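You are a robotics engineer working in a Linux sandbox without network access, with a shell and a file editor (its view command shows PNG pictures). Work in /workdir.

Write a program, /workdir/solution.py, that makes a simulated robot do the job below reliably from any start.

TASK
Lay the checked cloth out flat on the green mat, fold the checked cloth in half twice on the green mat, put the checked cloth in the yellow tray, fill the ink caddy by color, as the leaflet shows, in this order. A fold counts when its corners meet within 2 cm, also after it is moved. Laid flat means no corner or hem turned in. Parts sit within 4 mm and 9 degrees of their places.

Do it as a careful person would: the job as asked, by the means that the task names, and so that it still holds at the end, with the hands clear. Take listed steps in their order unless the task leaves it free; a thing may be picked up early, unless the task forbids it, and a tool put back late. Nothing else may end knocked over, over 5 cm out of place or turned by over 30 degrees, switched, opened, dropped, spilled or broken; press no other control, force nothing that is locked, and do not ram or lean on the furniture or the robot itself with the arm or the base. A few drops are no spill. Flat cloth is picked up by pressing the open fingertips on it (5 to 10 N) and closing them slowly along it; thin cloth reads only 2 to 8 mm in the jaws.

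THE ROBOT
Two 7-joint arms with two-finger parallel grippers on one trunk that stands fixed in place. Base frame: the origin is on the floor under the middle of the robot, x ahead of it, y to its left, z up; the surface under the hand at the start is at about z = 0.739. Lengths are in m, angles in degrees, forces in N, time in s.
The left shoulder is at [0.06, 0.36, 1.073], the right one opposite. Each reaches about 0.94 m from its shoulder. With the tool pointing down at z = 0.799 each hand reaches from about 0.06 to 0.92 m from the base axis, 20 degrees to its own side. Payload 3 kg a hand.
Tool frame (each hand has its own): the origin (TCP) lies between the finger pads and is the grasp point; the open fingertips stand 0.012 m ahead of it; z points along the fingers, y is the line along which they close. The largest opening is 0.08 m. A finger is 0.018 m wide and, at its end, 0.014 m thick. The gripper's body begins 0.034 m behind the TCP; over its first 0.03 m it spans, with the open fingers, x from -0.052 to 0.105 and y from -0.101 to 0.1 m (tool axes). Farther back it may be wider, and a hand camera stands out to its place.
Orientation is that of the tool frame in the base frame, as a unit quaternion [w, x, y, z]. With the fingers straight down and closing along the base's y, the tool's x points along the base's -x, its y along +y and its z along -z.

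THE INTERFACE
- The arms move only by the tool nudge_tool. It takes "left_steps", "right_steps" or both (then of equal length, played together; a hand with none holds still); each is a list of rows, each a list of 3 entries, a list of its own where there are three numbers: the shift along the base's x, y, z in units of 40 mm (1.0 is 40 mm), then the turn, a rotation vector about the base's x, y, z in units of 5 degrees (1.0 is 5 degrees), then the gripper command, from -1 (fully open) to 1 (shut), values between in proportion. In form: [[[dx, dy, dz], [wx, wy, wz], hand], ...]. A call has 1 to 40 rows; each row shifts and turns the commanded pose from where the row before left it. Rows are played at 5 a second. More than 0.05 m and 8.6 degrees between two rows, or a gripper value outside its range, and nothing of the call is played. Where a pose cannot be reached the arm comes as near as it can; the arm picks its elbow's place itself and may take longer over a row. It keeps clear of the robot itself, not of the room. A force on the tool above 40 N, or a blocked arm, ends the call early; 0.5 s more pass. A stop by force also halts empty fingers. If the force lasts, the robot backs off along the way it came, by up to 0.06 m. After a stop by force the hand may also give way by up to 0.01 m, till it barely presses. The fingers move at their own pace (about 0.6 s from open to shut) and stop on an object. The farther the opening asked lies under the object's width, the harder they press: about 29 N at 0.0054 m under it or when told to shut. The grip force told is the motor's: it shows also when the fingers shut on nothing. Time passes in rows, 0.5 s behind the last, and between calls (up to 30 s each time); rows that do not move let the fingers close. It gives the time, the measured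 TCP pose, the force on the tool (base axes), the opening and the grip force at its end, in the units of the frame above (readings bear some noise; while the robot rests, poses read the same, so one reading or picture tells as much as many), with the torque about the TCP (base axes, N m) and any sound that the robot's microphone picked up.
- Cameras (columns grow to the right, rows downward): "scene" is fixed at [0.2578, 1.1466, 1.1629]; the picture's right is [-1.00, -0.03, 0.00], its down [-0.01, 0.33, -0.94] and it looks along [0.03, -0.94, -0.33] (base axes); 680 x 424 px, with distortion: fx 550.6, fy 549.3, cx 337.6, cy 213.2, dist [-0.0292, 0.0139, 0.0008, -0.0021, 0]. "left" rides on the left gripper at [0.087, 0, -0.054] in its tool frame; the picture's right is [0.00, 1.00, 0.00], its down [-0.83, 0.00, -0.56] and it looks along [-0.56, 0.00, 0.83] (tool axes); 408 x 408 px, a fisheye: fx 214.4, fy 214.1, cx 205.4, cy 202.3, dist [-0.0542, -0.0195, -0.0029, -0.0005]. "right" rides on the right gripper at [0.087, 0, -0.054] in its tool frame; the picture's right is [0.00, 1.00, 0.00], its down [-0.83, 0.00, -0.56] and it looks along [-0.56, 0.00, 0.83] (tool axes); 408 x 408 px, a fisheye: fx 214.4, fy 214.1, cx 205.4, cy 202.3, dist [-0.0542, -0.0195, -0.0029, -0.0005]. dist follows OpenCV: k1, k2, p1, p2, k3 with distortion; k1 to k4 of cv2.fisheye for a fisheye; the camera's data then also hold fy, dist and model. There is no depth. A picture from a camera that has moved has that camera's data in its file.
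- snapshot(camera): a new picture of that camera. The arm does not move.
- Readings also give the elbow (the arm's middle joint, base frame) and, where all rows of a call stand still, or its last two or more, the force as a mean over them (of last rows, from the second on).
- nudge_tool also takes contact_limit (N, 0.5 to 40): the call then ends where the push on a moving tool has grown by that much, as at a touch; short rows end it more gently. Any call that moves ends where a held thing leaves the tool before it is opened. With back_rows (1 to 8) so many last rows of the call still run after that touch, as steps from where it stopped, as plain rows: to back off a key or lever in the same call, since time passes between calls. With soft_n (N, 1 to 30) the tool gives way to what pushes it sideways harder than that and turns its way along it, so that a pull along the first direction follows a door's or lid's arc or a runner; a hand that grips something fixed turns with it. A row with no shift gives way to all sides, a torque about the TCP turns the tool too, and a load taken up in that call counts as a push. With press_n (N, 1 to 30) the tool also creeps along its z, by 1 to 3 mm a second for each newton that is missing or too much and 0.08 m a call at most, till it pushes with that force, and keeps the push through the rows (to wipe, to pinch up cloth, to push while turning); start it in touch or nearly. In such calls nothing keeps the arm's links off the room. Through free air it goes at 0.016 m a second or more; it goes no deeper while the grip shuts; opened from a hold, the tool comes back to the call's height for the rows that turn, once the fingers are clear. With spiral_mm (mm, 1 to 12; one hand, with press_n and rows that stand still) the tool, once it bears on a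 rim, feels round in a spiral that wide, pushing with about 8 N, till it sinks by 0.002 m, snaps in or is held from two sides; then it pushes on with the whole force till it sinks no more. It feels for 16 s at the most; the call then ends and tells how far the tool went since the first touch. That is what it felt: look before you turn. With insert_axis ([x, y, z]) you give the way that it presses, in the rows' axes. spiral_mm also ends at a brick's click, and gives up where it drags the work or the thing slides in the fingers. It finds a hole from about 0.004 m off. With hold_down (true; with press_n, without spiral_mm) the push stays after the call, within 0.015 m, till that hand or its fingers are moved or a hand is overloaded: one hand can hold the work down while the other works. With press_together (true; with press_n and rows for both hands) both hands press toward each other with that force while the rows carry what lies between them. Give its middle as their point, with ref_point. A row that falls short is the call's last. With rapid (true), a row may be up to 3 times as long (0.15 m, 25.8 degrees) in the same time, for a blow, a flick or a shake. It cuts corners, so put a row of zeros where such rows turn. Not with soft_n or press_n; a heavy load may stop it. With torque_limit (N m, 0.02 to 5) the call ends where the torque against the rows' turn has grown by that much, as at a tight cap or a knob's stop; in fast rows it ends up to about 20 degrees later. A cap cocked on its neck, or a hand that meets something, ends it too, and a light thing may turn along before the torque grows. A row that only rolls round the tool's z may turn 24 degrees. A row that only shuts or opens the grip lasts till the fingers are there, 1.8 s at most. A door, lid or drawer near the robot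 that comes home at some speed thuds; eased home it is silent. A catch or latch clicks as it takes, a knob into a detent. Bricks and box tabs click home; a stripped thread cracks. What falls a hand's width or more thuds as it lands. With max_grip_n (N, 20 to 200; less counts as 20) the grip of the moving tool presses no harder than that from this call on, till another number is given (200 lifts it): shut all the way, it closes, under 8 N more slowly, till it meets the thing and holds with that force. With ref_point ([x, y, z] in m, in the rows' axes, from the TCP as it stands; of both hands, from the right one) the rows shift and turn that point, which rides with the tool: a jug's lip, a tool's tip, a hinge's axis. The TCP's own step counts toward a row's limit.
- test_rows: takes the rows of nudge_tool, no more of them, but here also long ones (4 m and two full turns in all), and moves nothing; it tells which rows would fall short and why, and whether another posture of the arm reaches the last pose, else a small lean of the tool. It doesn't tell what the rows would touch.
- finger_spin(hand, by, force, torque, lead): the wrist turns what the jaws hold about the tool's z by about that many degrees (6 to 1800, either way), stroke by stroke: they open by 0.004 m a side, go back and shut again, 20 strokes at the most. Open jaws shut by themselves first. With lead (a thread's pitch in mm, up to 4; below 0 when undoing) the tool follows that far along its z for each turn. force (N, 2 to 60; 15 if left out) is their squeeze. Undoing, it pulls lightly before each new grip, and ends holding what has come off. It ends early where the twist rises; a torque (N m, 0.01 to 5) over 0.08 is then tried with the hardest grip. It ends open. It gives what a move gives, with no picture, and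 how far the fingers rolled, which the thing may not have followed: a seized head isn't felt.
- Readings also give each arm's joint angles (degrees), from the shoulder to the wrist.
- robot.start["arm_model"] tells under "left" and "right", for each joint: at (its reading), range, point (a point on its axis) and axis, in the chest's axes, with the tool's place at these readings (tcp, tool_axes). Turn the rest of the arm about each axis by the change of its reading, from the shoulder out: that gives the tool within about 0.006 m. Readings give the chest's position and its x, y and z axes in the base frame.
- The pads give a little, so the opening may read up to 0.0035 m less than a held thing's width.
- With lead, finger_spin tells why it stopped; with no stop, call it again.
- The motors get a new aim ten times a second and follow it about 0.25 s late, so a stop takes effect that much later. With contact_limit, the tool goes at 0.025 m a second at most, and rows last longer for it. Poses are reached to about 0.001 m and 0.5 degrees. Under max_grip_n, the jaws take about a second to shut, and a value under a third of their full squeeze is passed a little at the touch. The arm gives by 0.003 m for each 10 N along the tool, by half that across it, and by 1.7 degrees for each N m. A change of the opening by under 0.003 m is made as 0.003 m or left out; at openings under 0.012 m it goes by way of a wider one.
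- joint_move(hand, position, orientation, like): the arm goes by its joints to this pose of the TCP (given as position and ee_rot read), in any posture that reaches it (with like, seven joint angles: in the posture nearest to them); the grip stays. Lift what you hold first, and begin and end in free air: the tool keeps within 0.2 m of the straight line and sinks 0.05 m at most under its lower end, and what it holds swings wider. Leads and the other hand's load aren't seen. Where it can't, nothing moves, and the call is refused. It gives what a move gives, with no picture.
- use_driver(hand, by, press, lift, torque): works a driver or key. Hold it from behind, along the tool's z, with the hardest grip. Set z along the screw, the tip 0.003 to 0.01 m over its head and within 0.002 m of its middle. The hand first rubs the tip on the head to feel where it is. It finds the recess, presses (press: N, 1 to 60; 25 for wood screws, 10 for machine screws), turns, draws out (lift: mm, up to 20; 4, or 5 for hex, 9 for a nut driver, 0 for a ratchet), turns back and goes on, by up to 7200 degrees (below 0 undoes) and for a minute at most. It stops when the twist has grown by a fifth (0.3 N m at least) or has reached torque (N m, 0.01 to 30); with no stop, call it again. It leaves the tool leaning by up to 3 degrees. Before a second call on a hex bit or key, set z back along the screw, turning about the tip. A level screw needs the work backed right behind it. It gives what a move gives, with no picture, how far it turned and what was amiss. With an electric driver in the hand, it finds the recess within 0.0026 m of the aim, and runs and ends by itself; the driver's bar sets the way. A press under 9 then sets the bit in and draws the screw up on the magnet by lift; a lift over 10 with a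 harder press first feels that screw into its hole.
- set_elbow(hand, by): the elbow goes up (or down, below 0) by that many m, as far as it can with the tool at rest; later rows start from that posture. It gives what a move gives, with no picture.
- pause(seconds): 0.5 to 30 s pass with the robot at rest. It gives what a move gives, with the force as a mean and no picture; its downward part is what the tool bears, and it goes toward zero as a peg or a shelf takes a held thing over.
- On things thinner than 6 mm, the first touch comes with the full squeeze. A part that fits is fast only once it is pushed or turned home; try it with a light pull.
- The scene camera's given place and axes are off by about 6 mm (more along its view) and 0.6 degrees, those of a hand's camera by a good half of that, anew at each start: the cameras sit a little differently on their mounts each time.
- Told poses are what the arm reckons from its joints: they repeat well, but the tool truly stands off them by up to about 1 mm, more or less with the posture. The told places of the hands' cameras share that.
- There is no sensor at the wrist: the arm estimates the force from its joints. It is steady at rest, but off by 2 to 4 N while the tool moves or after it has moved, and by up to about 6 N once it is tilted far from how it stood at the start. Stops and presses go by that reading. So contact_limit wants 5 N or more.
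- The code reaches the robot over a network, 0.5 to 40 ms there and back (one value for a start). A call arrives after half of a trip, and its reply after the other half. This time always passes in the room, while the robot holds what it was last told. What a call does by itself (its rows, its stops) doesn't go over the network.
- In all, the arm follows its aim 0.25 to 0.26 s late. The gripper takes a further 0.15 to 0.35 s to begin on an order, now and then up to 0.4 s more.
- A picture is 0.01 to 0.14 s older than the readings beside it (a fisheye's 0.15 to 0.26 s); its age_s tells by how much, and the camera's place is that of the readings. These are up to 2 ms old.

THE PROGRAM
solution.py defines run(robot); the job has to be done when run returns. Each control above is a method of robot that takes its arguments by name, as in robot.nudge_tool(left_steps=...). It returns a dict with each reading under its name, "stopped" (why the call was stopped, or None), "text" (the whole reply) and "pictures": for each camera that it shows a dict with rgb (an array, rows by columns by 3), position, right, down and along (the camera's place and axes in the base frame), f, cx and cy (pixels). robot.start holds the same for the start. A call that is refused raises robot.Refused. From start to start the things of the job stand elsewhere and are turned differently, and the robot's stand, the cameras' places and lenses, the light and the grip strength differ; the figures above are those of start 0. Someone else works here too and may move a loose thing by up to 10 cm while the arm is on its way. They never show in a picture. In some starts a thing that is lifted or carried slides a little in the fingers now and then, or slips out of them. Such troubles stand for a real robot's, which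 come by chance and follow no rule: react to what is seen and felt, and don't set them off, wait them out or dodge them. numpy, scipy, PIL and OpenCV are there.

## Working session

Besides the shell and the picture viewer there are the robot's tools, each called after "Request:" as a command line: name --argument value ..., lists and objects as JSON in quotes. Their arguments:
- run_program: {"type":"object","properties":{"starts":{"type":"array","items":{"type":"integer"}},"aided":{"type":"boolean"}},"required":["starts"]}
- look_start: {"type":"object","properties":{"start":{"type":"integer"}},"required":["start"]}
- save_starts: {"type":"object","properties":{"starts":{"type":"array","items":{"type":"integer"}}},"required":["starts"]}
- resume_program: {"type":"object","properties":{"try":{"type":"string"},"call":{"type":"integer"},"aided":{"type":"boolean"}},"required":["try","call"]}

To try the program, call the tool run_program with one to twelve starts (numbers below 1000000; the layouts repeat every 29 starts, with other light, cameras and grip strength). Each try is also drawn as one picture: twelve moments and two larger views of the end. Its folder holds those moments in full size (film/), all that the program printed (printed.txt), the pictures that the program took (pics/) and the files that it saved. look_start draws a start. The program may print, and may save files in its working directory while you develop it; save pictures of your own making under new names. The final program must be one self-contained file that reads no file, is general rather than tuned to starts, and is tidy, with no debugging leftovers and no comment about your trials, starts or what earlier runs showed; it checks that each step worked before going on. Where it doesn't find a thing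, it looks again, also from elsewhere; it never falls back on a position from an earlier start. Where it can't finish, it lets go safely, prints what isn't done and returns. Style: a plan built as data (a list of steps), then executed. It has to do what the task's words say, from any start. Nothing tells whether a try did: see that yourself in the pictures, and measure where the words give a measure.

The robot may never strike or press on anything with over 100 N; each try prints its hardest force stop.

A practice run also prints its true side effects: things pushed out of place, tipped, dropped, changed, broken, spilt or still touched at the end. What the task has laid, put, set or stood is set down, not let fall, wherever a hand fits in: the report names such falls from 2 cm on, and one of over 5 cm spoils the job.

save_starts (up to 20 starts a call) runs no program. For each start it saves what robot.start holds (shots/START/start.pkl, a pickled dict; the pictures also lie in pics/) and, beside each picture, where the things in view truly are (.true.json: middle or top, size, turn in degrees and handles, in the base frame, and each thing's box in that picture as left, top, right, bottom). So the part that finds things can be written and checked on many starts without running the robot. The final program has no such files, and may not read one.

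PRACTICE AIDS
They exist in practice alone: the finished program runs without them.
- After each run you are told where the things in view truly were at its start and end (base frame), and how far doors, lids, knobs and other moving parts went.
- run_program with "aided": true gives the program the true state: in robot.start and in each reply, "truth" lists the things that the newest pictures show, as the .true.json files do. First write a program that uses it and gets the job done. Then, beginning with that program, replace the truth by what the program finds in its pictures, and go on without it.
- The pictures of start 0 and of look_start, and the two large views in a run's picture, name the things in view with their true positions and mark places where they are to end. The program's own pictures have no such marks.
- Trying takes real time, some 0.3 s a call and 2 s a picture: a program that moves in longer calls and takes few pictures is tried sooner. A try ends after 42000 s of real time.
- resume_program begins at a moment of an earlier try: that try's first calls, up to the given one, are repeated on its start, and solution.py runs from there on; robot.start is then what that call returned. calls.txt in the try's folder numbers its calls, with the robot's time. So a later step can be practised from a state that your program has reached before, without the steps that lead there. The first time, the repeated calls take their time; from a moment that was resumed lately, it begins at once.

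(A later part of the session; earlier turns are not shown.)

```bash
cd /workdir && wc -l src/*.py && cat src/80_caddy.py
```

```text
    34 src/00_head.py
   172 src/10_geometry.py
    76 src/20_camera.py
   140 src/30_arms.py
   261 src/40_table.py
   119 src/50_sight.py
   175 src/60_cloth.py
   100 src/63_heap.py
   265 src/66_steps.py
   327 src/70_parts.py
   474 src/80_caddy.py
    58 src/90_plan.py
  2201 total


# ---------------------------------------------------------------- filling the caddy

def hand_clearance(pose, opening, points, floor):
    """How far the fingers and the gripper's body stay from the points, and the body from the floor."""
    x, y, z = pose.r.inv().apply(points - pose.p).T
    low, high = BODY_CORNERS.min(0), BODY_CORNERS.max(0)
    thickness = np.clip(FINGER_THICKNESS + 0.33 * (FINGERTIP - z), FINGER_THICKNESS, 0.027)
    fingers = np.maximum.reduce([np.abs(x) - 0.0105, np.abs(y) - opening / 2 - thickness, 5 * (z - FINGERTIP)])
    body = np.maximum.reduce([low[0] - x, x - high[0], np.abs(y) - high[1], z - high[2]])
    return min(fingers.min(), body.min(), pose.p[2] + pose.r.apply(BODY_CORNERS)[:, 2].min() - floor)


class Caddy:
    """Knows where the caddy and its parts are."""
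    EXPECTED = ((0.1, -0.33), (0.02, -0.22), (0.02, -0.45), (0.1, 0.0), (-0.1, -0.33), (0.1, -0.55))
    SEARCH_ROUNDS = (((-0.07, 0.0), (-0.19, 0.075), (-0.19, -0.075)),
                     ((-0.2, -0.2), (-0.05, -0.17), (0.06, -0.08), (0.06, 0.08), (-0.05, 0.17), (-0.2, 0.2)),
                     ((-0.2, 0.33), (-0.03, 0.31), (0.06, 0.24), (-0.25, 0.0), (0.06, -0.24), (-0.03, -0.31), (-0.2, -0.33)))

    def __init__(self, table):
        self.table, self.arms = table, table.arms
        self.parts = [Part(kind, colour) for kind in KINDS for colour in range(len(COLOURS))]
        self.seated = []
        self.hand = self.rect = self.palette = None

    @property
    def top(self):
        return self.table.z + CADDY_HEIGHT

    def loose(self):
        return [part for part in self.parts if part not in self.seated]

    def missing(self):
        return [part for part in self.parts if part.pose is None]

    def others(self, part=None):
        return [other for other in self.parts if other is not part and other.pose]

    def seat_of(self, part):
        return Pose(at(self.rect.world(part.pocket), self.top - POCKET_DEPTH + part.kind.height / 2), turn(UP, self.rect.yaw))

    def bears(self, part):
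        """Whether the part may rest on the caddy, and so may sit askew."""
        return self.rect.inset(part.pose.p) > -0.008

    def floor_at(self, xy):
        if any(part.kind.half_width(self.rect.local(xy) - part.pocket) < part.kind.width / 2 for part in self.loose()):
            return self.top - POCKET_DEPTH
        if self.rect.inset(xy) > 0:
            return self.top
        return self.table.mat_z if self.table.mat.inset(xy) > 0 else self.table.z

    def obstacles(self, part):
        """Points on the other parts, on the caddy and on a slope behind it and the part, where the leaflet stands."""
        slope = Grid(Rect(np.array([0.1, 0.2]), np.array([0.2, 0.7]), 0.0), 0.015).xy.reshape(-1, 2)
        foot = max(self.rect.local(part.surface())[:, 0].max(), 0.1)
        return np.concatenate([at(Grid(self.rect, 0.006).xy.reshape(-1, 2), self.top),
                               at(self.rect.world(slope + [foot, 0.0]), self.table.z + LEAFLET_SLOPE * slope[:, 0]),
                               *(other.surface() for other in self.others(part))])

    def view(self, picture=None):
        return View(picture or self.arms.picture(self.hand), self.palette).expect_bare(self.table, self.rect)

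    def look_at(self, local, height=0.2):
        return self.view(self.table.look_at(self.hand, self.rect.world(local), height, self.table.mat.yaw))

    def nearest(self, views, part, xy):
        """The views that show the spot best, without the other parts."""
        near = sorted(views, key=lambda view: np.linalg.norm(view.picture.eye[:2] - xy[:2]))[:3]
        return [view.without(self.others(part)) for view in near]

    def follow(self, view):
        """Corrects the caddy's place by a view; tells whether the caddy is still about where it was."""
        rect, share = view.without(self.others()).fit_caddy(self.rect, self.top)
        if share < 0.15 or view.likeness(rect, self.top) < 0.48:
            return False
        self.rect = rect
        for part in self.seated:
            part.pose = self.seat_of(part)
        return True

    def find(self):
        table = self.table
        spots = ([self.rect.centre] if self.rect else []) + list(table.mat.world(self.EXPECTED))
        for spot in spots:
            hand = self.hand or table.nearer_hand(spot)
            picture = table.look_at(hand, spot, 0.22, table.mat.yaw)
            found = rough_caddy(table, picture)
            if found:
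                self.hand, self.rect = hand, found[0]
                self.palette = found[1] if self.palette is None else self.palette
                if self.follow(View(picture, self.palette)):
                    return
        raise Trouble("the caddy is not to be seen")

    def fit_camera(self):
        """Turns the hand over the caddy, and corrects the camera's mount so that all its views agree."""
        arms, hand = self.arms, self.hand
        pictures, corners = [], []
        for swing, ahead, height in ((-55, 0.0, 0.1), (0, 0.09, 0.15), (0, 0.02, 0.1), (55, 0.0, 0.1), (120, 0.0, 0.11)):
            yaw = self.rect.yaw - swing * SIDE[hand]
            pose = Pose(at(self.rect.centre + ahead * heading(yaw), self.table.z + height), facing(yaw))
            view = View(self.table.look_from(hand, pose), self.palette)
            z, rect, share = max(((z, *view.fit_caddy(self.rect, z)) for z in self.top + np.arange(-3, 4) * 0.0015),
                                 key=lambda fit: fit[2])
            if share > 0.3:
                pictures.append(view.picture)
                corners.append(view.picture.pixels(at(rect.world(self.rect.local(self.rect.corners()) * 0.6), z)))

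        def misses(v):
            rect = Rect(self.rect.centre + v[:2] / 100, CADDY_SIZE * 0.6, self.rect.yaw + 3 * v[2])
            for picture in pictures:
                picture.remount(v[3:] * MOUNT_SPREAD)
            return np.r_[np.ravel([picture.pixels(at(rect.corners(), self.top)) for picture in pictures]) - np.ravel(corners), 0.8 * v]

        if len(pictures) >= 4:
            arms.mount[hand] = least_squares(misses, np.zeros(9), loss="soft_l1").x[3:] * MOUNT_SPREAD

    def candidates(self, views, colour, farthest):
        """The spots where a part of this colour shows, up to that far behind the mat's middle."""
        spots = []
        for xy in np.concatenate([view.without(self.others()).blots(colour, self.table.z + 0.025) for view in views]):
            if self.table.mat.local(xy)[0] < farthest and all(np.linalg.norm(xy - spot) > 0.015 for spot in spots):
                spots.append(xy)
        return spots

    def matches(self, views, part, xy, fallen):
        """The poses near xy in which the part can rest and which the views do not gainsay. Only the caddy props it aslant."""
        near = self.nearest(views, part, xy)
        propped = self.rect.inset(xy) > -0.03
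        turns = part.kind.standing() + (part.kind.fallen(propped) if fallen else [])
        for floor in {self.floor_at(xy + shift) for shift in 0.012 * np.r_[[[0, 0]], np.eye(2), -np.eye(2)]}:
            match = best_match(near, part, turns, xy, floor, 0.025 if fallen else 0.018, COARSE)
            if match.score > 0.33:
                match = refined(near, part, match, floor, COARSE)
                if propped or not 8 < replace(part, pose=match.pose).tilt < 83:
                    yield match

    def identify(self, views, newest, fallen, last_resort=False):
        """Gives each part whose place is unknown the pose that the views bear out best, where the newest show its colour.

        As a last resort less evidence will do, and the pockets count in which the part's colour would not show.
        """
        least_paint, least_outline = (-0.1, 0.38) if last_resort else (0.15, 0.55 if fallen else 0.48)
        offers = []
        for part in self.missing():
            spots = self.candidates(newest, part.colour, 0.33 if last_resort else 0.22)
            spots += [self.rect.world(other.pocket) for other in self.loose() if last_resort and other.colour == part.colour]
            offers += [(part, match) for xy in spots for match in self.matches(views, part, xy, fallen)]
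        for part, match in sorted(offers, key=lambda offer: -offer[1].outline - (0.15 if last_resort else 1) * offer[1].paint):
            taken = any(np.linalg.norm((other.pose.p - match.pose.p)[:2]) < 0.021 for other in self.others())
            if part.pose is None and not taken and match.paint > least_paint and match.outline > least_outline:
                part.pose = match.pose

    def revisit(self):
        """Looks where the loose parts were last, and forgets those that do not stand there. Gives the views."""
        spots = []
        for part in self.loose():
            if part.pose and all(np.linalg.norm(self.rect.local(part.pose.p) - spot) > 0.07 for spot in spots):
                spots += list(self.rect.local(part.pose.p) + [[0.02, 0.045], [0.02, -0.045]])
        views = [self.look_at(local) for local in spots]
        for part in self.loose():
            if part.pose and not (part.upright and self.confirm_loose(part, views, 0.55)):
                part.pose = None
        return views

    def find_parts(self):
        """Finds all parts that are not in their pockets: where they were last, then farther and farther about the caddy."""
        views = []
        for spots in (None, *self.SEARCH_ROUNDS):
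            newest = [self.look_at(local) for local in spots] if spots else self.revisit()
            views += newest
            for fallen in (False, True) if newest else ():
                self.identify(views, newest, fallen)
            if not self.missing():
                return
        self.seen_in_pockets(self.missing())
        views.append(self.look_at((0.1, 0.0), 0.28))
        self.identify(views, views, fallen=True, last_resort=True)

    def confirm_loose(self, part, views, least_score):
        """Corrects the part's place by the views; tells whether it is still there."""
        views, floor = self.nearest(views, part, part.pose.p), part.pose.p[2] - part.kind.rest_height(part.pose.r)
        match = best_match(views, part, [part.pose.r], part.pose.p[:2], floor, 0.005, COARSE)
        match = refined(views, part, match, floor, FINE)
        if max(match.score, match.outline) < least_score:
            return False
        part.pose = match.pose
        return True

    def confirm_seated(self, part, views):
        seat = self.seat_of(part)
        if part.kind.square:
            return max(view.ring_contrast(seat.raised(part.kind.height / 2).p) for view in views) > 0.08
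        match = best_match(self.nearest(views, part, seat.p), part, [seat.r], seat.p[:2], self.top - POCKET_DEPTH, 0.0045, FINE)
        return match.outline + 0.15 * match.paint > 0.32

    def note_seated(self, part):
        """Counts the part as seated; tells whether a look from where the hand is bears that out."""
        self.seated.append(part)
        part.pose = self.seat_of(part)
        view = self.view()
        return self.follow(view) and self.confirm_seated(part, [view])

    def seen_in_pockets(self, parts):
        """Finds the caddy anew, and gives those of the parts that are seen in their pockets."""
        self.find()
        views = [self.look_at((-0.07, aside), 0.18) for aside in (0.035, -0.035) if parts]
        seen = [part for part in parts if self.confirm_seated(part, views)]
        for part in seen:
            part.pose = self.seat_of(part)
        return seen

    def is_filled(self):
        self.seated = self.seen_in_pockets(self.seated)
        return not self.loose()

    def take_stock(self):
        if not self.is_filled():
            self.find_parts()


@dataclass
class Transfer:
    """A way to move a part.

    The hand takes it in the pose pick, where it is that wide, with the fingers opened wider by the slack.
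    It puts it down with the orientation r, at the spot of the mat or else in its pocket.
    """
    part: Part
    pick: Pose
    width: float
    slack: float
    strain: float
    r: Rotation = None
    spot: np.ndarray = None


def easiest(transfers):
    """The transfer with the least strain among those that can be had, or None."""
    return min((one for one in transfers if one and one.strain < np.inf), key=lambda one: one.strain, default=None)


class Filler:
    """The step of the job that puts the parts into the caddy."""
    LEANS = (0, 7, -7, 14, -14, 21, -22, -30, -40, -50)
    HOVER = 0.1

    def __init__(self, table):
        self.table, self.arms, self.caddy = table, table.arms, Caddy(table)
        self.transfer = None
        self.blocked = []

    @property
    def hand(self):
        return self.caddy.hand

    def over(self, pose):
        return pose.raised(max(self.table.z + self.HOVER - pose.p[2], 0.055))

    def strain(self, pose, opening, obstacles):
        """How awkward a pose is for the hand; infinite where it cannot be had."""
        clearance = hand_clearance(pose, opening, obstacles, self.table.z)
        if clearance < 0.0015 or self.arms.reserve(self.hand, pose, self.over(pose)) < 0.008:
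            return np.inf
        failures = sum(np.all(np.less(pose.gap(pick), (0.015, 25))) for pick in self.blocked)
        slant = np.hypot(*pose.r.apply(UP)[:2])
        return (2 * max(1 - clearance / 0.012, 0) + 3 * slant + 10 * max(slant - 0.4, 0) + 5 * failures
                + (wrap(pose.yaw - self.caddy.rect.yaw) / 150) ** 2)

    def grips(self, part):
        """Where the fingers can close on the part: the hand's yaw, the level along the part's axis and the width there."""
        kind = part.kind
        if kind.square:
            sides = [axis for axis in part.pose.r.as_matrix().T[:2] if abs(axis[2]) < 0.2]
            return [(angle_of(axis) + flip, 0.0, kind.width) for axis in sides for flip in (90, 270)]
        yaws = self.caddy.rect.yaw + np.arange(0, 360, 15) if part.upright else angle_of(part.axis) + np.array([0, 180])
        end_to_end = [(yaw + 90, 0.0, kind.height) for yaw in yaws if abs(part.tilt - 90) < 15]
        return [(yaw, kind.grip, kind.width_at(kind.grip)) for yaw in yaws] + end_to_end

    def picks(self, part):
        """The ways to take the part, as deep and with the fingers as wide as its surroundings allow."""
        kind, obstacles, poses, options = part.kind, self.caddy.obstacles(part), [], []
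        floor = part.pose.p[2] - kind.rest_height(part.pose.r)
        for (yaw, level, width), lean in product(self.grips(part), self.LEANS):
            spot, r = part.pose.p + part.axis * level, facing(yaw, lean)
            if kind.square and part.upright:
                poses.append((on_tips(spot, spot[2] + kind.grip - FINGERTIP, r), width))
            else:
                poses.append((Pose(at(spot, max(spot[2], on_tips(spot, floor + 0.002, r).p[2])), r), width))
        for rank, (higher, slack) in enumerate(product([0.0] if kind.square else (0.0, 0.004, 0.008), (0.014, 0.008))):
            for pose, width in poses:
                strain = self.strain(pose.raised(higher), width + slack, obstacles) + rank + 2 * (width > kind.width)
                options.append(Transfer(part, pose.raised(higher), width, slack, strain))
            if min(option.strain for option in options) < rank + 4:
                break
        return [option for option in options if option.strain < np.inf]

    def holding_pose(self, part, pick, r, xy, floor):
        """The hand's pose, turned to r, when the part taken at pick rests on the floor at xy."""
        swing = r * pick.r.inv()
        return Pose(at(xy, floor + part.kind.rest_height(swing * part.pose.r)) + swing.apply(pick.p - part.pose.p), r)

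    def into_pocket(self, part):
        """The easiest transfer of the part straight into its pocket, or None."""
        caddy, obstacles, options = self.caddy, self.caddy.obstacles(part), []
        for taken in self.picks(part) if part.upright else ():
            for swing in (0, 90, -90, 180) if part.kind.square else (0, 20, -20, 45, -45):
                r = turn(UP, caddy.rect.yaw + swing - taken.pick.yaw) * taken.pick.r
                place = self.holding_pose(part, taken.pick, r, caddy.rect.world(part.pocket), caddy.top - POCKET_DEPTH)
                options.append(replace(taken, r=r, strain=taken.strain + self.strain(place, taken.width + 0.006, obstacles)))
        return easiest(options)

    def free_spot(self, part):
        """A spot of the mat with room about it, near the part and at an easy distance for the arm."""
        mat = self.table.mat
        spots = Grid(Rect(mat.centre, mat.size - [0.17, 0.1], mat.yaw), 0.02).xy.reshape(-1, 2)
        room = np.minimum(cKDTree(self.caddy.obstacles(part)[:, :2]).query(spots)[0], 0.14)
        return spots[np.argmin(np.abs(np.linalg.norm(spots - self.arms.shoulder[self.hand][:2], axis=1) - 0.52)
                               + 0.3 * np.linalg.norm(spots - part.pose.p[:2], axis=1) - 3 * room)]

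    def onto_mat(self, part):
        """The easiest transfer to the mat that is of any use, or None. A fallen part is raised there, or laid ready for that."""
        obstacles, spot, picks, options = self.caddy.obstacles(part), self.free_spot(part), self.picks(part), []
        bearing = self.arms.bearing(self.hand, spot)
        for taken in [easiest(picks)] if picks and part.upright else picks:
            for swing, lean in product((0, 60, -60, 90, -90, 120, 180), [None] if part.upright else range(-56, 31, 4)):
                yaw = bearing - swing * SIDE[self.hand]
                r = turn(UP, yaw - taken.pick.yaw) * taken.pick.r if lean is None else facing(yaw, lean)
                axis = (r * taken.pick.r.inv()).apply(part.axis)
                tilt = np.degrees(np.arccos(np.clip(axis[2], -1, 1)))
                amiss = tilt if tilt < part.kind.steady_tilt else 200 + abs(tilt - 90) + 60 * axis[:2] @ heading(bearing)
                place = self.holding_pose(part, taken.pick, r, spot, self.table.mat_z)
                strain = taken.strain + amiss / 2 + self.strain(place, taken.width + 0.025, obstacles)
                options.append(replace(taken, r=r, spot=spot, strain=strain))
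        best = easiest(options)
        stays = best and best.pick.gap(Pose(best.pick.p, best.r))[1] < 30 and np.linalg.norm(spot - part.pose.p[:2]) < 0.03
        return None if stays else best

    def next_transfer(self):
        """The next move: fallen parts are stood up, then the kinds go in in the leaflet's order, past what is in the way."""
        caddy = self.caddy
        loose = [part for part in caddy.loose() if part.pose]
        if not loose:
            raise Trouble(f"the {caddy.missing()[0].name} is not to be seen")
        due = [part for part in loose if part.kind is loose[0].kind]
        on_caddy = [part for part in loose if caddy.bears(part)]
        fallen = [part for part in loose if part in on_caddy or not part.upright]
        wanted = (on_caddy or due)[0]
        distance = {part: np.linalg.norm(part.pose.p - wanted.pose.p) for part in caddy.others(wanted) if on_caddy or part in loose}
        in_the_way = sorted((part for part in distance if distance[part] < 0.13), key=distance.get)
        ways = [(self.onto_mat, fallen)] + ([] if on_caddy else [(self.into_pocket, due), (self.onto_mat, due)])
        for way, parts in ways + [(self.onto_mat, [part]) for part in in_the_way]:
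            transfer = easiest(map(way, parts))
            if transfer:
                return transfer
        raise Trouble(f"the fingers find no way to the {wanted.name}")

    def holds(self, transfer):
        return abs(self.arms.opening(self.hand) - transfer.width) < 0.0065

    def check_hold(self, transfer):
        if not self.holds(transfer):
            raise Trouble(f"the {transfer.part.name} is not in the fingers as it should be")

    def take(self, transfer):
        """Takes the part after a close look, and makes the transfer's pick the pose that it was taken in."""
        arms, hand, part = self.arms, self.hand, transfer.part
        self.table.make_room(hand, part.pose.p)
        self.table.travel({hand: self.over(transfer.pick)}, transfer.width + transfer.slack, self.HOVER)
        seen = part.pose
        if not self.caddy.confirm_loose(part, [self.caddy.view()], 0.42):
            raise Trouble(f"the {part.name} is no longer where it was")
        swing = turn(UP, (part.pose.r * seen.r.inv()).as_rotvec(degrees=True)[2])
        pick = transfer.pick.turned(swing, seen.p).shifted(at(part.pose.p - seen.p, 0))
        arms.move({hand: self.over(pick).raised(-0.01)}, 0.05, within=0.0015)
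        if arms.touch_down(hand, pick, 7.0, 0.025) and arms.pose(hand).gap(pick)[0] > (0.002 if part.kind.square else 0.006):
            self.blocked.append(pick)
            raise Trouble(f"the fingers met something beside the {part.name}")
        arms.set_opening([hand], 0.0)
        transfer.pick = arms.pose(hand)
        closing = transfer.pick.r.apply([0, 1, 0])
        part.pose = part.pose.shifted(closing * (closing @ (transfer.pick.p - part.pose.p)))
        self.check_hold(transfer)

    def carry(self, transfer, goal):
        """Takes the held part to the hand's goal, just high enough over what stands on the way, even if it has slid down."""
        arms, hand, part = self.arms, self.hand, transfer.part
        start, obstacles = arms.pose(hand), self.caddy.obstacles(part)
        beside = cKDTree(np.linspace(start.p[:2], goal.p[:2], 40)).query(obstacles[:, :2])[0]
        hanging = transfer.pick.p[2] - part.pose.p[2] + (part.kind.height / 2 if part.upright else part.kind.radius)
        z = max(obstacles[beside < 0.032, 2].max(initial=self.table.mat_z) + hanging + 0.015,
                obstacles[beside < 0.05, 2].max(initial=self.table.mat_z) + FINGERTIP + 0.012, goal.p[2])
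        self.table.make_room(hand, goal.p)
        arms.lift([hand], max(z - start.p[2], 0.0))
        self.table.travel({hand: goal}, clearance=z - self.table.z + (0.0 if self.holds(transfer) else 0.02), speed=0.15)

    def let_go(self, wider):
        arms, hand = self.arms, self.hand
        arms.set_opening([hand], arms.opening(hand) + wider)
        arms.move({hand: self.over(arms.pose(hand))}, 0.1)

    def set_down(self, transfer):
        """Sets the held part on the mat, where it settles on its foot if it is upright enough."""
        part = transfer.part
        spot = self.free_spot(part) if transfer.spot is None else transfer.spot
        place = self.holding_pose(part, transfer.pick, transfer.r, spot, self.table.mat_z)
        self.carry(transfer, place.raised(0.035))
        if self.arms.opening(self.hand) > 0.002:
            self.arms.touch_down(self.hand, place.raised(-0.003), 5.0)
            part.pose = part.pose.turned(place.r * transfer.pick.r.inv(), transfer.pick.p).shifted(place.p - transfer.pick.p)
        self.let_go(0.02)

    def insert(self, transfer):
        """Lowers the held part into its pocket, feeling for it if need be; tells whether it went in."""
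        arms, hand, caddy, part = self.arms, self.hand, self.caddy, transfer.part
        yaw = caddy.rect.yaw

        def place():
            r = turn(UP, caddy.rect.yaw - yaw) * transfer.r
            return self.holding_pose(part, transfer.pick, r, caddy.rect.world(part.pocket), caddy.top - POCKET_DEPTH)

        def sunk():
            return arms.pose(hand).p[2] < place().p[2] + 0.0025

        self.carry(transfer, place().raised(POCKET_DEPTH + 0.035))
        if not caddy.follow(caddy.view()):
            caddy.find()
            self.carry(transfer, place().raised(POCKET_DEPTH + 0.035))
        self.check_hold(transfer)
        arms.move({hand: place().raised(POCKET_DEPTH + 0.018)}, 0.05, within=0.001)
        arms.touch_down(hand, place().raised(-0.001), 6.0)
        if not sunk():
            self.check_hold(transfer)
            arms.play({hand: [(arms.pose(hand), 0.0)] * 3}, press_n=8, spiral_mm=6, insert_axis=[0, 0, -1])
        self.check_hold(transfer)
        return sunk()

    def move(self, transfer):
        """Does a transfer; tells whether the part went into its pocket."""
        self.transfer = transfer
        self.caddy.seated = [part for part in self.caddy.seated if part is not transfer.part]
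        self.take(transfer)
        if transfer.spot is not None or not self.insert(transfer):
            self.set_down(transfer)
            return False
        self.let_go(0.007)
        return True

    def release(self):
        """Sets down on the mat the part that the fingers still hold, if any, and opens them."""
        if self.hand is None or self.arms.asked_opening[self.hand]:
            return
        lifted = self.arms.pose(self.hand).gap(self.transfer.pick)[0] > 0.005
        if lifted and self.arms.opening(self.hand) > 0.002:
            self.set_down(self.transfer)
        else:
            self.let_go(0.02)

    def fill(self):
        caddy = self.caddy
        self.release()
        if caddy.rect is None:
            caddy.find()
            caddy.fit_camera()
        caddy.take_stock()
        for _ in range(2 * len(caddy.parts)):
            if not caddy.loose():
                return
            transfer = self.next_transfer()
            if not (self.move(transfer) and caddy.note_seated(transfer.part)):
                caddy.take_stock()
```

```bash
cd /workdir && cat src/90_plan.py && cat tools/build.sh
```

```text
# ---------------------------------------------------------------- the plan

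@dataclass
class Step:
    """A step of the job: what it is to bring about, how it is done and checked, and how the hands let go if it fails."""
    goal: str
    act: Callable
    holds: Callable
    attempts: int
    let_go: Callable = lambda: None
    spoils_last: bool = False


def make_plan(robot):
    table = Table(Arms(robot))
    cloth, filler = Cloth(table), Filler(table)
    release = cloth.fingers.release
    return [
        Step("find the mat and the table's edge", table.survey, lambda: table.edge is not None, 3),
        Step("lay the cloth out flat on the mat", cloth.lay_flat, cloth.is_flat, 6, release),
        Step("fold the cloth in half", cloth.fold_once, cloth.is_halved, 5, release, spoils_last=True),
        Step("fold the cloth in half again", cloth.fold_again, cloth.is_quartered, 4, release, spoils_last=True),
        Step("put the cloth in the tray", cloth.stow, cloth.is_stowed, 3, release, spoils_last=True),
        Step("fill the ink caddy by colour", filler.fill, filler.caddy.is_filled, 10, filler.release),
        Step("take the hands clear", table.withdraw, table.hands_clear, 2),
    ]


def execute(plan, troubles):
    """Does the steps in order; after a failure it goes on from the last result that still holds. Gives the steps left."""
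    def attempt(action):
        try:
            return action()
        except troubles as trouble:
            print(f"Trouble: {trouble}")

    done = 0
    while done < len(plan) and plan[done].attempts:
        step = plan[done]
        step.attempts -= 1
        attempt(step.act)
        attempt(step.let_go)
        if attempt(step.holds):
            print(f"Done: {step.goal}")
            done += 1
        else:
            while plan[done].spoils_last and not attempt(plan[done - 1].holds):
                done -= 1
    return plan[done:]


def run(robot):
    *job, retreat = make_plan(robot)
    troubles = (Trouble, robot.Refused)
    for step in execute(job, troubles) + execute([retreat], troubles):
        print(f"Not done: {step.goal}")
#!/bin/bash
# build.sh [extra files appended]
cd /workdir; cat src/*.py "$@" > solution.py; cat src/*.py > tools/sol.py
if [ $# -gt 0 ]; then echo 'run = quiet(run)' >> solution.py; fi
python3 -m py_compile solution.py
```

```bash
cd /workdir && cat src/00_head.py src/10_geometry.py src/30_arms.py && sed -n 1,110p src/70_parts.py
```

```text
"""Lay out, fold twice and stow the checked cloth, then fill the ink caddy by colour.

Lengths are in metres and angles in degrees, in the robot's base frame.
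"""
from collections.abc import Callable
from contextlib import suppress
from dataclasses import dataclass, replace
from functools import cache
from itertools import product

import cv2
import numpy as np
from scipy import ndimage
from scipy.optimize import least_squares, minimize
from scipy.spatial import cKDTree
from scipy.spatial.transform import Rotation

HANDS = ("left", "right")
OTHER = {"left": "right", "right": "left"}
SIDE = {"left": 1.0, "right": -1.0}
UP = np.array([0.0, 0.0, 1.0])
ROUGH_TABLE_Z = 0.739
FULL_OPENING = 0.08
FINGERTIP = 0.013
FINGER_WIDTH = 0.018
FINGER_THICKNESS = 0.014
CAMERA = np.array([0.087, 0.0, -0.054])
BODY_CORNERS = np.array(list(product((-0.052, 0.105), (-0.101, 0.101), (-0.034, -0.1))))


class Trouble(Exception):
    """Something did not go as it should."""


# ---------------------------------------------------------------- geometry

def unit(v):
    v = np.asarray(v, float)
    return v / max(np.linalg.norm(v), 1e-12)


def heading(angle):
    return np.array([np.cos(np.radians(angle)), np.sin(np.radians(angle))])


def angle_of(v):
    return float(np.degrees(np.arctan2(v[1], v[0])))


def wrap(angle, period=360.0):
    return (angle + period / 2) % period - period / 2


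def left_of(v):
    return np.array([-v[1], v[0]])


def at(xy, z):
    """Points of the plan view, lifted to the height z."""
    xy = np.asarray(xy, float)[..., :2]
    return np.concatenate([xy, np.broadcast_to(np.asarray(z, float)[..., None], xy[..., :1].shape)], -1)


def turn(axis, angle):
    return Rotation.from_rotvec(unit(axis) * np.radians(angle))


def facing(yaw, lean=0.0):
    """Fingers down with the camera behind them, seen along yaw; lean swings the fingertips ahead."""
    return turn(UP, yaw) * turn([0, 1, 0], 180.0 - lean)


@dataclass
class Pose:
    p: np.ndarray
    r: Rotation

    def shifted(self, shift):
        return Pose(self.p + shift, self.r)

    def raised(self, height):
        return self.shifted(UP * height)

    def turned(self, swing, pivot):
        return Pose(pivot + swing.apply(self.p - pivot), swing * self.r)

    def towards(self, other, share):
        swing = (other.r * self.r.inv()).as_rotvec()
        return Pose(self.p + (other.p - self.p) * share, Rotation.from_rotvec(swing * share) * self.r)

    def gap(self, other):
        """Distance and angle to another pose."""
        return np.linalg.norm(other.p - self.p), np.degrees((other.r * self.r.inv()).magnitude())

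    @property
    def yaw(self):
        return wrap(angle_of(self.r.apply([0, 1, 0])) - 90.0)

    @property
    def tip(self):
        return self.p + self.r.apply(UP) * FINGERTIP


def on_tips(xy, z, r):
    """The pose that has the fingertips over xy and their lowest edge at the height z."""
    edge = FINGER_WIDTH / 2 * abs(r.apply([1, 0, 0])[2])
    return Pose(at(xy, z + edge) - r.apply(UP) * FINGERTIP, r)


@dataclass
class Rect:
    """A rectangle in the plan view; size[0] lies along yaw."""
    centre: np.ndarray
    size: np.ndarray
    yaw: float

    @property
    def axes(self):
        return np.array([heading(self.yaw), heading(self.yaw + 90)])

    def world(self, local):
        return self.centre + np.asarray(local, float) @ self.axes

    def local(self, xy):
        return (np.asarray(xy, float)[..., :2] - self.centre) @ self.axes.T

    def shifted(self, local):
        return Rect(self.world(local), self.size, self.yaw)

    def corners(self):
        return self.world(np.array([[1, 1], [-1, 1], [-1, -1], [1, -1]]) * self.size / 2)

    def inset(self, xy):
        """How far points lie inside the rectangle; below 0 for those outside."""
        return (self.size / 2 - np.abs(self.local(xy))).min(-1)

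    def seen_along(self, yaw):
        """The same rectangle, described by the side that runs most nearly along yaw."""
        quarters = round(wrap(yaw - self.yaw) / 90)
        return Rect(self.centre, self.size[::-1] if quarters % 2 else self.size, wrap(self.yaw + 90 * quarters))

    @staticmethod
    def around(points):
        centre, size, yaw = cv2.minAreaRect(np.asarray(points, np.float32) * 1000)
        return Rect(np.array(centre) / 1000, np.array(size) / 1000, yaw)

    @staticmethod
    def along(outline):
        """The rectangle whose sides follow an outline best."""
        box = Rect.around(outline)

        def varied(v):
            return Rect(box.centre + v[:2] / 1000, box.size + v[2:4] / 1000, box.yaw + v[4])

        return varied(least_squares(lambda v: varied(v).inset(outline) * 1000, np.zeros(5), loss="soft_l1").x)


class Grid:
    """A raster over a rectangle of the plan view."""

    def __init__(self, rect, cell):
        self.rect, self.cell = rect, cell
        self.shape = tuple(np.round(rect.size / cell).astype(int))
        self.xy = self.world(np.stack(np.indices(self.shape), -1))

    def world(self, index):
        return self.rect.world((np.asarray(index) - (np.array(self.shape) - 1) / 2) * self.cell)

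    def index(self, xy):
        return self.rect.local(xy) / self.cell + (np.array(self.shape) - 1) / 2

    def read(self, raster, xy):
        """The raster's values at points; 0 outside it."""
        index = self.index(xy)
        values = ndimage.map_coordinates(raster.astype(np.float32), index.reshape(-1, 2).T, order=1)
        return values.reshape(index.shape[:-1])

    def disc(self, radius):
        across = 2 * max(1, round(radius / self.cell)) + 1
        return cv2.getStructuringElement(cv2.MORPH_ELLIPSE, (across, across))

    def grown(self, mask, radius):
        """The mask widened by radius, or narrowed where that is below 0."""
        operation = cv2.dilate if radius > 0 else cv2.erode
        return operation(mask.astype(np.uint8), self.disc(abs(radius)), borderValue=0) > 0

    def closed(self, mask, radius):
        return self.grown(self.grown(mask, radius), -radius)

    def opened(self, mask, radius):
        return self.grown(self.grown(mask, -radius), radius)

    def area(self, mask):
        return mask.sum() * self.cell ** 2

    def patches(self, mask, least_area):
        """The connected parts of a mask, the largest first."""
        labels, _ = ndimage.label(mask)
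        sizes = np.bincount(labels.ravel())[1:] * self.cell ** 2
        return [labels == k + 1 for k in np.argsort(-sizes) if sizes[k] >= least_area]

    def outline(self, mask):
        contours, _ = cv2.findContours(mask.astype(np.uint8), cv2.RETR_EXTERNAL, cv2.CHAIN_APPROX_NONE)
        return self.world(max(contours, key=len)[:, 0, ::-1])


# ---------------------------------------------------------------- arms

class Arms:
    """Moves the two hands by absolute poses and openings, and takes their cameras' pictures."""
    ROW_TIME = 0.2
    WRIST_BACK, WRIST_ASIDE = 0.207, 0.088
    STRETCH_RANGE = (0.235, 0.712)

    def __init__(self, robot):
        self.robot = robot
        self.state = robot.start
        chest = np.array(robot.start["chest position"])
        self.shoulder = {h: chest + [0.06, 0.36 * SIDE[h], 0.0] for h in HANDS}
        self.asked_opening = {h: FULL_OPENING for h in HANDS}
        self.mount = {h: np.zeros(6) for h in HANDS}

    def pose(self, hand):
        w, x, y, z = self.state[hand + "_ee_rot"]
        return Pose(np.array(self.state[hand + "_position"]), Rotation.from_quat([x, y, z, w]))

    def opening(self, hand):
        return self.state[hand + "_opening"]

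    def picture(self, hand):
        data = self.robot.snapshot(camera=hand)["pictures"][hand]
        return Picture(data, self.pose(hand), self.opening(hand), self.mount[hand])

    def bearing(self, hand, xy):
        return angle_of(np.asarray(xy)[:2] - self.shoulder[hand][:2])

    def twist(self, hand, pose):
        """How far the wrist is rolled from the middle of its range."""
        return wrap(pose.yaw - self.bearing(hand, pose.p) + 45 * SIDE[hand])

    def reserve(self, hand, *poses):
        """How much reach is left at the worst of the poses; below 0 where one is out of reach."""
        least = np.inf
        for pose in poses:
            x, y, z = pose.r.inv().apply(self.shoulder[hand] - pose.p)
            stretch = np.hypot(np.hypot(x, y) - self.WRIST_ASIDE, z + self.WRIST_BACK)
            least = min(least, stretch - self.STRETCH_RANGE[0], self.STRETCH_RANGE[1] - stretch,
                        (152 - abs(self.twist(hand, pose))) * 0.004)
        return least

    def within_reach(self, hand, pose, reserve=0.02):
        """The pose, shifted along the line from the shoulder as little as it takes to reach it."""
        outward = at(heading(self.bearing(hand, pose.p)), 0)
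        options = (pose.shifted(outward * shift) for shift in sorted(np.arange(-100, 60) * 0.005, key=abs))
        return next((option for option in options if self.reserve(hand, option) >= reserve), pose)

    @staticmethod
    def row(last, pose, opening):
        return [((pose.p - last.p) / 0.04).tolist(), ((pose.r * last.r.inv()).as_rotvec(degrees=True) / 5).tolist(),
                float(np.clip(1 - 2 * opening / FULL_OPENING, -1, 1))]

    def can_reach(self, hand, poses):
        """Whether the robot says that the hand gets through all the poses."""
        rows = [self.row(last, pose, self.asked_opening[hand]) for last, pose in zip([self.pose(hand)] + poses, poses)]
        return "fall short" not in self.robot.test_rows(**{hand + "_steps": rows})["text"]

    def play(self, tracks, **options):
        """Plays a list of (pose, opening) for each hand, a row for each entry. Tells why it stopped, if it did."""
        rows = {}
        for hand, track in tracks.items():
            before = [self.pose(hand)] + [pose for pose, _ in track]
            rows[hand] = [self.row(last, *entry) for last, entry in zip(before, track)]
            self.asked_opening[hand] = track[-1][1]
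        for first in range(0, max(map(len, rows.values())), 40):
            steps = {hand + "_steps": rows[hand][first:first + 40] for hand in rows}
            self.state = self.robot.nudge_tool(**steps, **options)
            if self.state["stopped"]:
                break
        return self.state["stopped"]

    def between(self, hand, start, goal, share):
        """A pose on the way to the goal, with the wrist rolling the way round that its range allows."""
        roll = (self.twist(hand, goal) - self.twist(hand, start)
                + wrap(self.bearing(hand, goal.p) - self.bearing(hand, start.p)))
        if abs(wrap(goal.yaw - start.yaw)) < 20:
            roll = wrap(goal.yaw - start.yaw)
        pose = start.towards(Pose(goal.p, turn(UP, -roll) * goal.r), share)
        return Pose(pose.p, turn(UP, roll * share) * pose.r)

    def glide(self, goals, speed=0.2, opening=None, **options):
        """One straight move of each given hand, easing off at the end. Tells why it stopped, if it did."""
        starts = {hand: self.pose(hand) for hand in goals}
        rows = 1.0
        for hand, goal in goals.items():
            distance, angle = starts[hand].gap(self.between(hand, starts[hand], goal, 0.1))
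            rows = max(rows, 10 * distance / (speed * self.ROW_TIME), 10 * angle / 7.5)
        pace = np.ones(int(np.ceil(rows)))
        if speed > 0.06 and rows > 1:
            pace = np.r_[0.5, pace[1:], 0.45, 0.15]
        shares = np.cumsum(pace) / pace.sum()
        return self.play({hand: [(self.between(hand, starts[hand], goal, share),
                                  self.asked_opening[hand] if opening is None else opening) for share in shares]
                          for hand, goal in goals.items()}, **options)

    def move(self, goals, speed=0.2, opening=None, within=0.004):
        """Brings each given hand to its goal, or raises Trouble."""
        for _ in range(3):
            stopped = self.glide(goals, speed, opening)
            gaps = np.array([self.pose(hand).gap(goal) for hand, goal in goals.items()]).max(0)
            if gaps[0] <= within and gaps[1] <= 0.5 + 400 * within:
                return
            if stopped and "force" in stopped:
                raise Trouble("a hand met something on its way")
        if gaps[0] > within + 0.006 or gaps[1] > 5:
            raise Trouble("a hand cannot reach its goal")

    def lift(self, hands, height, speed=0.15):
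        self.move({hand: self.pose(hand).raised(height) for hand in hands}, speed, within=0.01)

    def set_opening(self, hands, opening, **options):
        return self.play({hand: [(self.pose(hand), opening)] for hand in hands}, **options)

    def swing_elbow_out(self, hand):
        """Close to the shoulder, the arm presses steadily only with its elbow low."""
        above = self.state[hand + "_elbow"][2] - self.shoulder[hand][2]
        if np.linalg.norm((self.pose(hand).p - self.shoulder[hand])[:2]) < 0.42 and above > 0.18:
            self.state = self.robot.set_elbow(hand=hand, by=0.16 - above)

    def is_wound_up(self, hand, way):
        """Whether a joint would come near the end of its range on the way."""
        start, angles = self.pose(hand), self.state[hand + "_joint angles"]
        if abs(angles[0] + wrap(self.bearing(hand, way[-1].p) - self.bearing(hand, start.p))) > 160:
            return True
        return angles[5] < 5 and not self.can_reach(hand, [
            self.between(hand, last, pose, share) for last, pose in zip([start] + way, way) for share in (0.33, 0.67, 1.0)])

    def unwind(self, hand, pose):
        """Brings the hand to the pose by the arm's joints, with the elbow up over the shoulder."""
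        self.state = self.robot.joint_move(hand=hand, position=pose.p.tolist(), like=[0, 0, 0, 130, 0, 55, 0],
                                           orientation=np.roll(pose.r.as_quat(), 1).tolist())

    def touch_down(self, hand, goal, force=5.0, speed=0.015):
        """Goes slowly towards the goal until the hand meets something; tells whether it did."""
        return bool(self.glide({hand: goal}, speed, contact_limit=force))




# ---------------------------------------------------------------- seeing the caddy and its parts

COLOURS = ("pink", "yellow", "blue")
WHITE, WOOD, GREEN, DARK, OWN, AIR = range(3, 9)
USUAL_PAINTS = np.array([[200, 125, 150], [180, 150, 30], [40, 60, 130], [160, 160, 160], [135, 100, 68],
                         [55, 110, 75]], np.float32)
CADDY_SIZE = np.array([0.158, 0.17])
CADDY_HEIGHT = 0.022
POCKET_DEPTH = 0.009
COLUMNS = (0.054, 0.0, -0.054)
BAR_ROWS = (0.0305, -0.0225)
BAR_SIZE = np.array([0.008, 0.032])
RING_RADIUS = 0.0068
FINE, COARSE = 0.0005, 0.0012


class Kind:
    """A part's shape about its middle. The profile runs from the foot up: height, half width, paint up to there."""

    def __init__(self, name, row, grip, profile, square=False):
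        self.name, self.row, self.square = name, row, square
        levels, self.halves, paints = np.array(profile).T
        self.height, self.width = levels[-1], 2 * self.halves.max()
        self.levels, self.grip, self.paints = levels - self.height / 2, grip - self.height / 2, paints.astype(int)
        around = heading(np.arange(0, 360, 22.5)).T
        around /= self.half_width(around)[:, None]
        self.surface = np.concatenate([at(around * self.width_at(level) / 2, level)
                                       for level in np.linspace(self.levels[0], self.levels[-1], 8)])
        self.radius = np.linalg.norm(self.surface, axis=1).max()
        self.steady_tilt = 0.9 * angle_of([self.height, self.width])

    def width_at(self, level):
        return 2 * np.interp(level, self.levels, self.halves, 0, 0)

    def half_width(self, local):
        x, y = local[..., 0], local[..., 1]
        return np.maximum(np.abs(x), np.abs(y)) if self.square else np.hypot(x, y)

    def contains(self, local):
        return self.half_width(local) < self.width_at(local[..., 2]) / 2

    def paint_at(self, local):
        paints = self.paints[np.clip(np.searchsorted(self.levels, local[..., 2]), 0, len(self.levels) - 1)]
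        if self.square:
            paints[(local[..., 2] > 0) & (np.abs(np.hypot(local[..., 0], local[..., 1]) - RING_RADIUS) < 0.002)] = WHITE
        return np.where(self.contains(local), paints, AIR)

    def rest_height(self, r):
        return -r.apply(self.surface)[:, 2].min()

    def standing(self):
        return [turn(UP, yaw) for yaw in range(0, 90 if self.square else 1, 15)]

    def fallen(self, propped):
        tilts = {90: 360, 180: 90} if self.square else {92: 360, 62: 360 * propped, 112: 360 * propped}
        return [turn(UP, yaw) * turn([0, 1, 0], tilt) for tilt, period in tilts.items() for yaw in range(0, period, 20)]


REFILL = Kind("refill", row=0.054, grip=0.029, profile=[
    (0, 0.011, OWN), (0.011, 0.011, OWN), (0.026, 0.011, WHITE), (0.0335, 0.011, OWN), (0.039, 0.007, OWN),
    (0.0495, 0.007, WHITE), (0.060, 0.0025, WHITE)])
DAUBER = Kind("dauber", row=0.004, grip=0.038, profile=[
    (0, 0.014, OWN), (0.0065, 0.014, OWN), (0.0115, 0.014, WOOD), (0.019, 0.0085, WOOD), (0.0335, 0.011, OWN),
    (0.045, 0.011, OWN), (0.052, 0.006, OWN)])
CUBE = Kind("cube", row=-0.051, grip=0.0245, square=True, profile=[
    (0, 0.016, DARK), (0.007, 0.0165, DARK), (0.018, 0.0165, OWN), (0.021, 0.015, OWN)])
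KINDS = (REFILL, DAUBER, CUBE)


@dataclass(eq=False)
class Part:
    """The pose is that of the part's middle; None while its place is unknown."""
    kind: Kind
    colour: int
    pose: Pose = None

    @property
    def name(self):
        return f"{COLOURS[self.colour]} {self.kind.name}"

    @property
    def pocket(self):
        return np.array([self.kind.row, COLUMNS[self.colour]])

    @property
    def axis(self):
        return self.pose.r.apply(UP)

    @property
    def tilt(self):
        return np.degrees(np.arccos(np.clip(self.axis[2], -1, 1)))

    @property
    def upright(self):
        return self.tilt < 8

    def surface(self):
        return self.pose.p + self.pose.r.apply(self.kind.surface)


def chroma(rgb):
    """A colour's hue as a direction and its strength as a length."""
    red, green, blue = np.moveaxis(rgb, -1, 0)
    return np.stack([1.5 * (red - green), blue - green], -1) / (rgb.max(-1, keepdims=True) + 8)


def edge_field(image, faint):
    """Each pixel's edge as a vector at twice its angle, which comes near length 1 well above the faint slope."""
```

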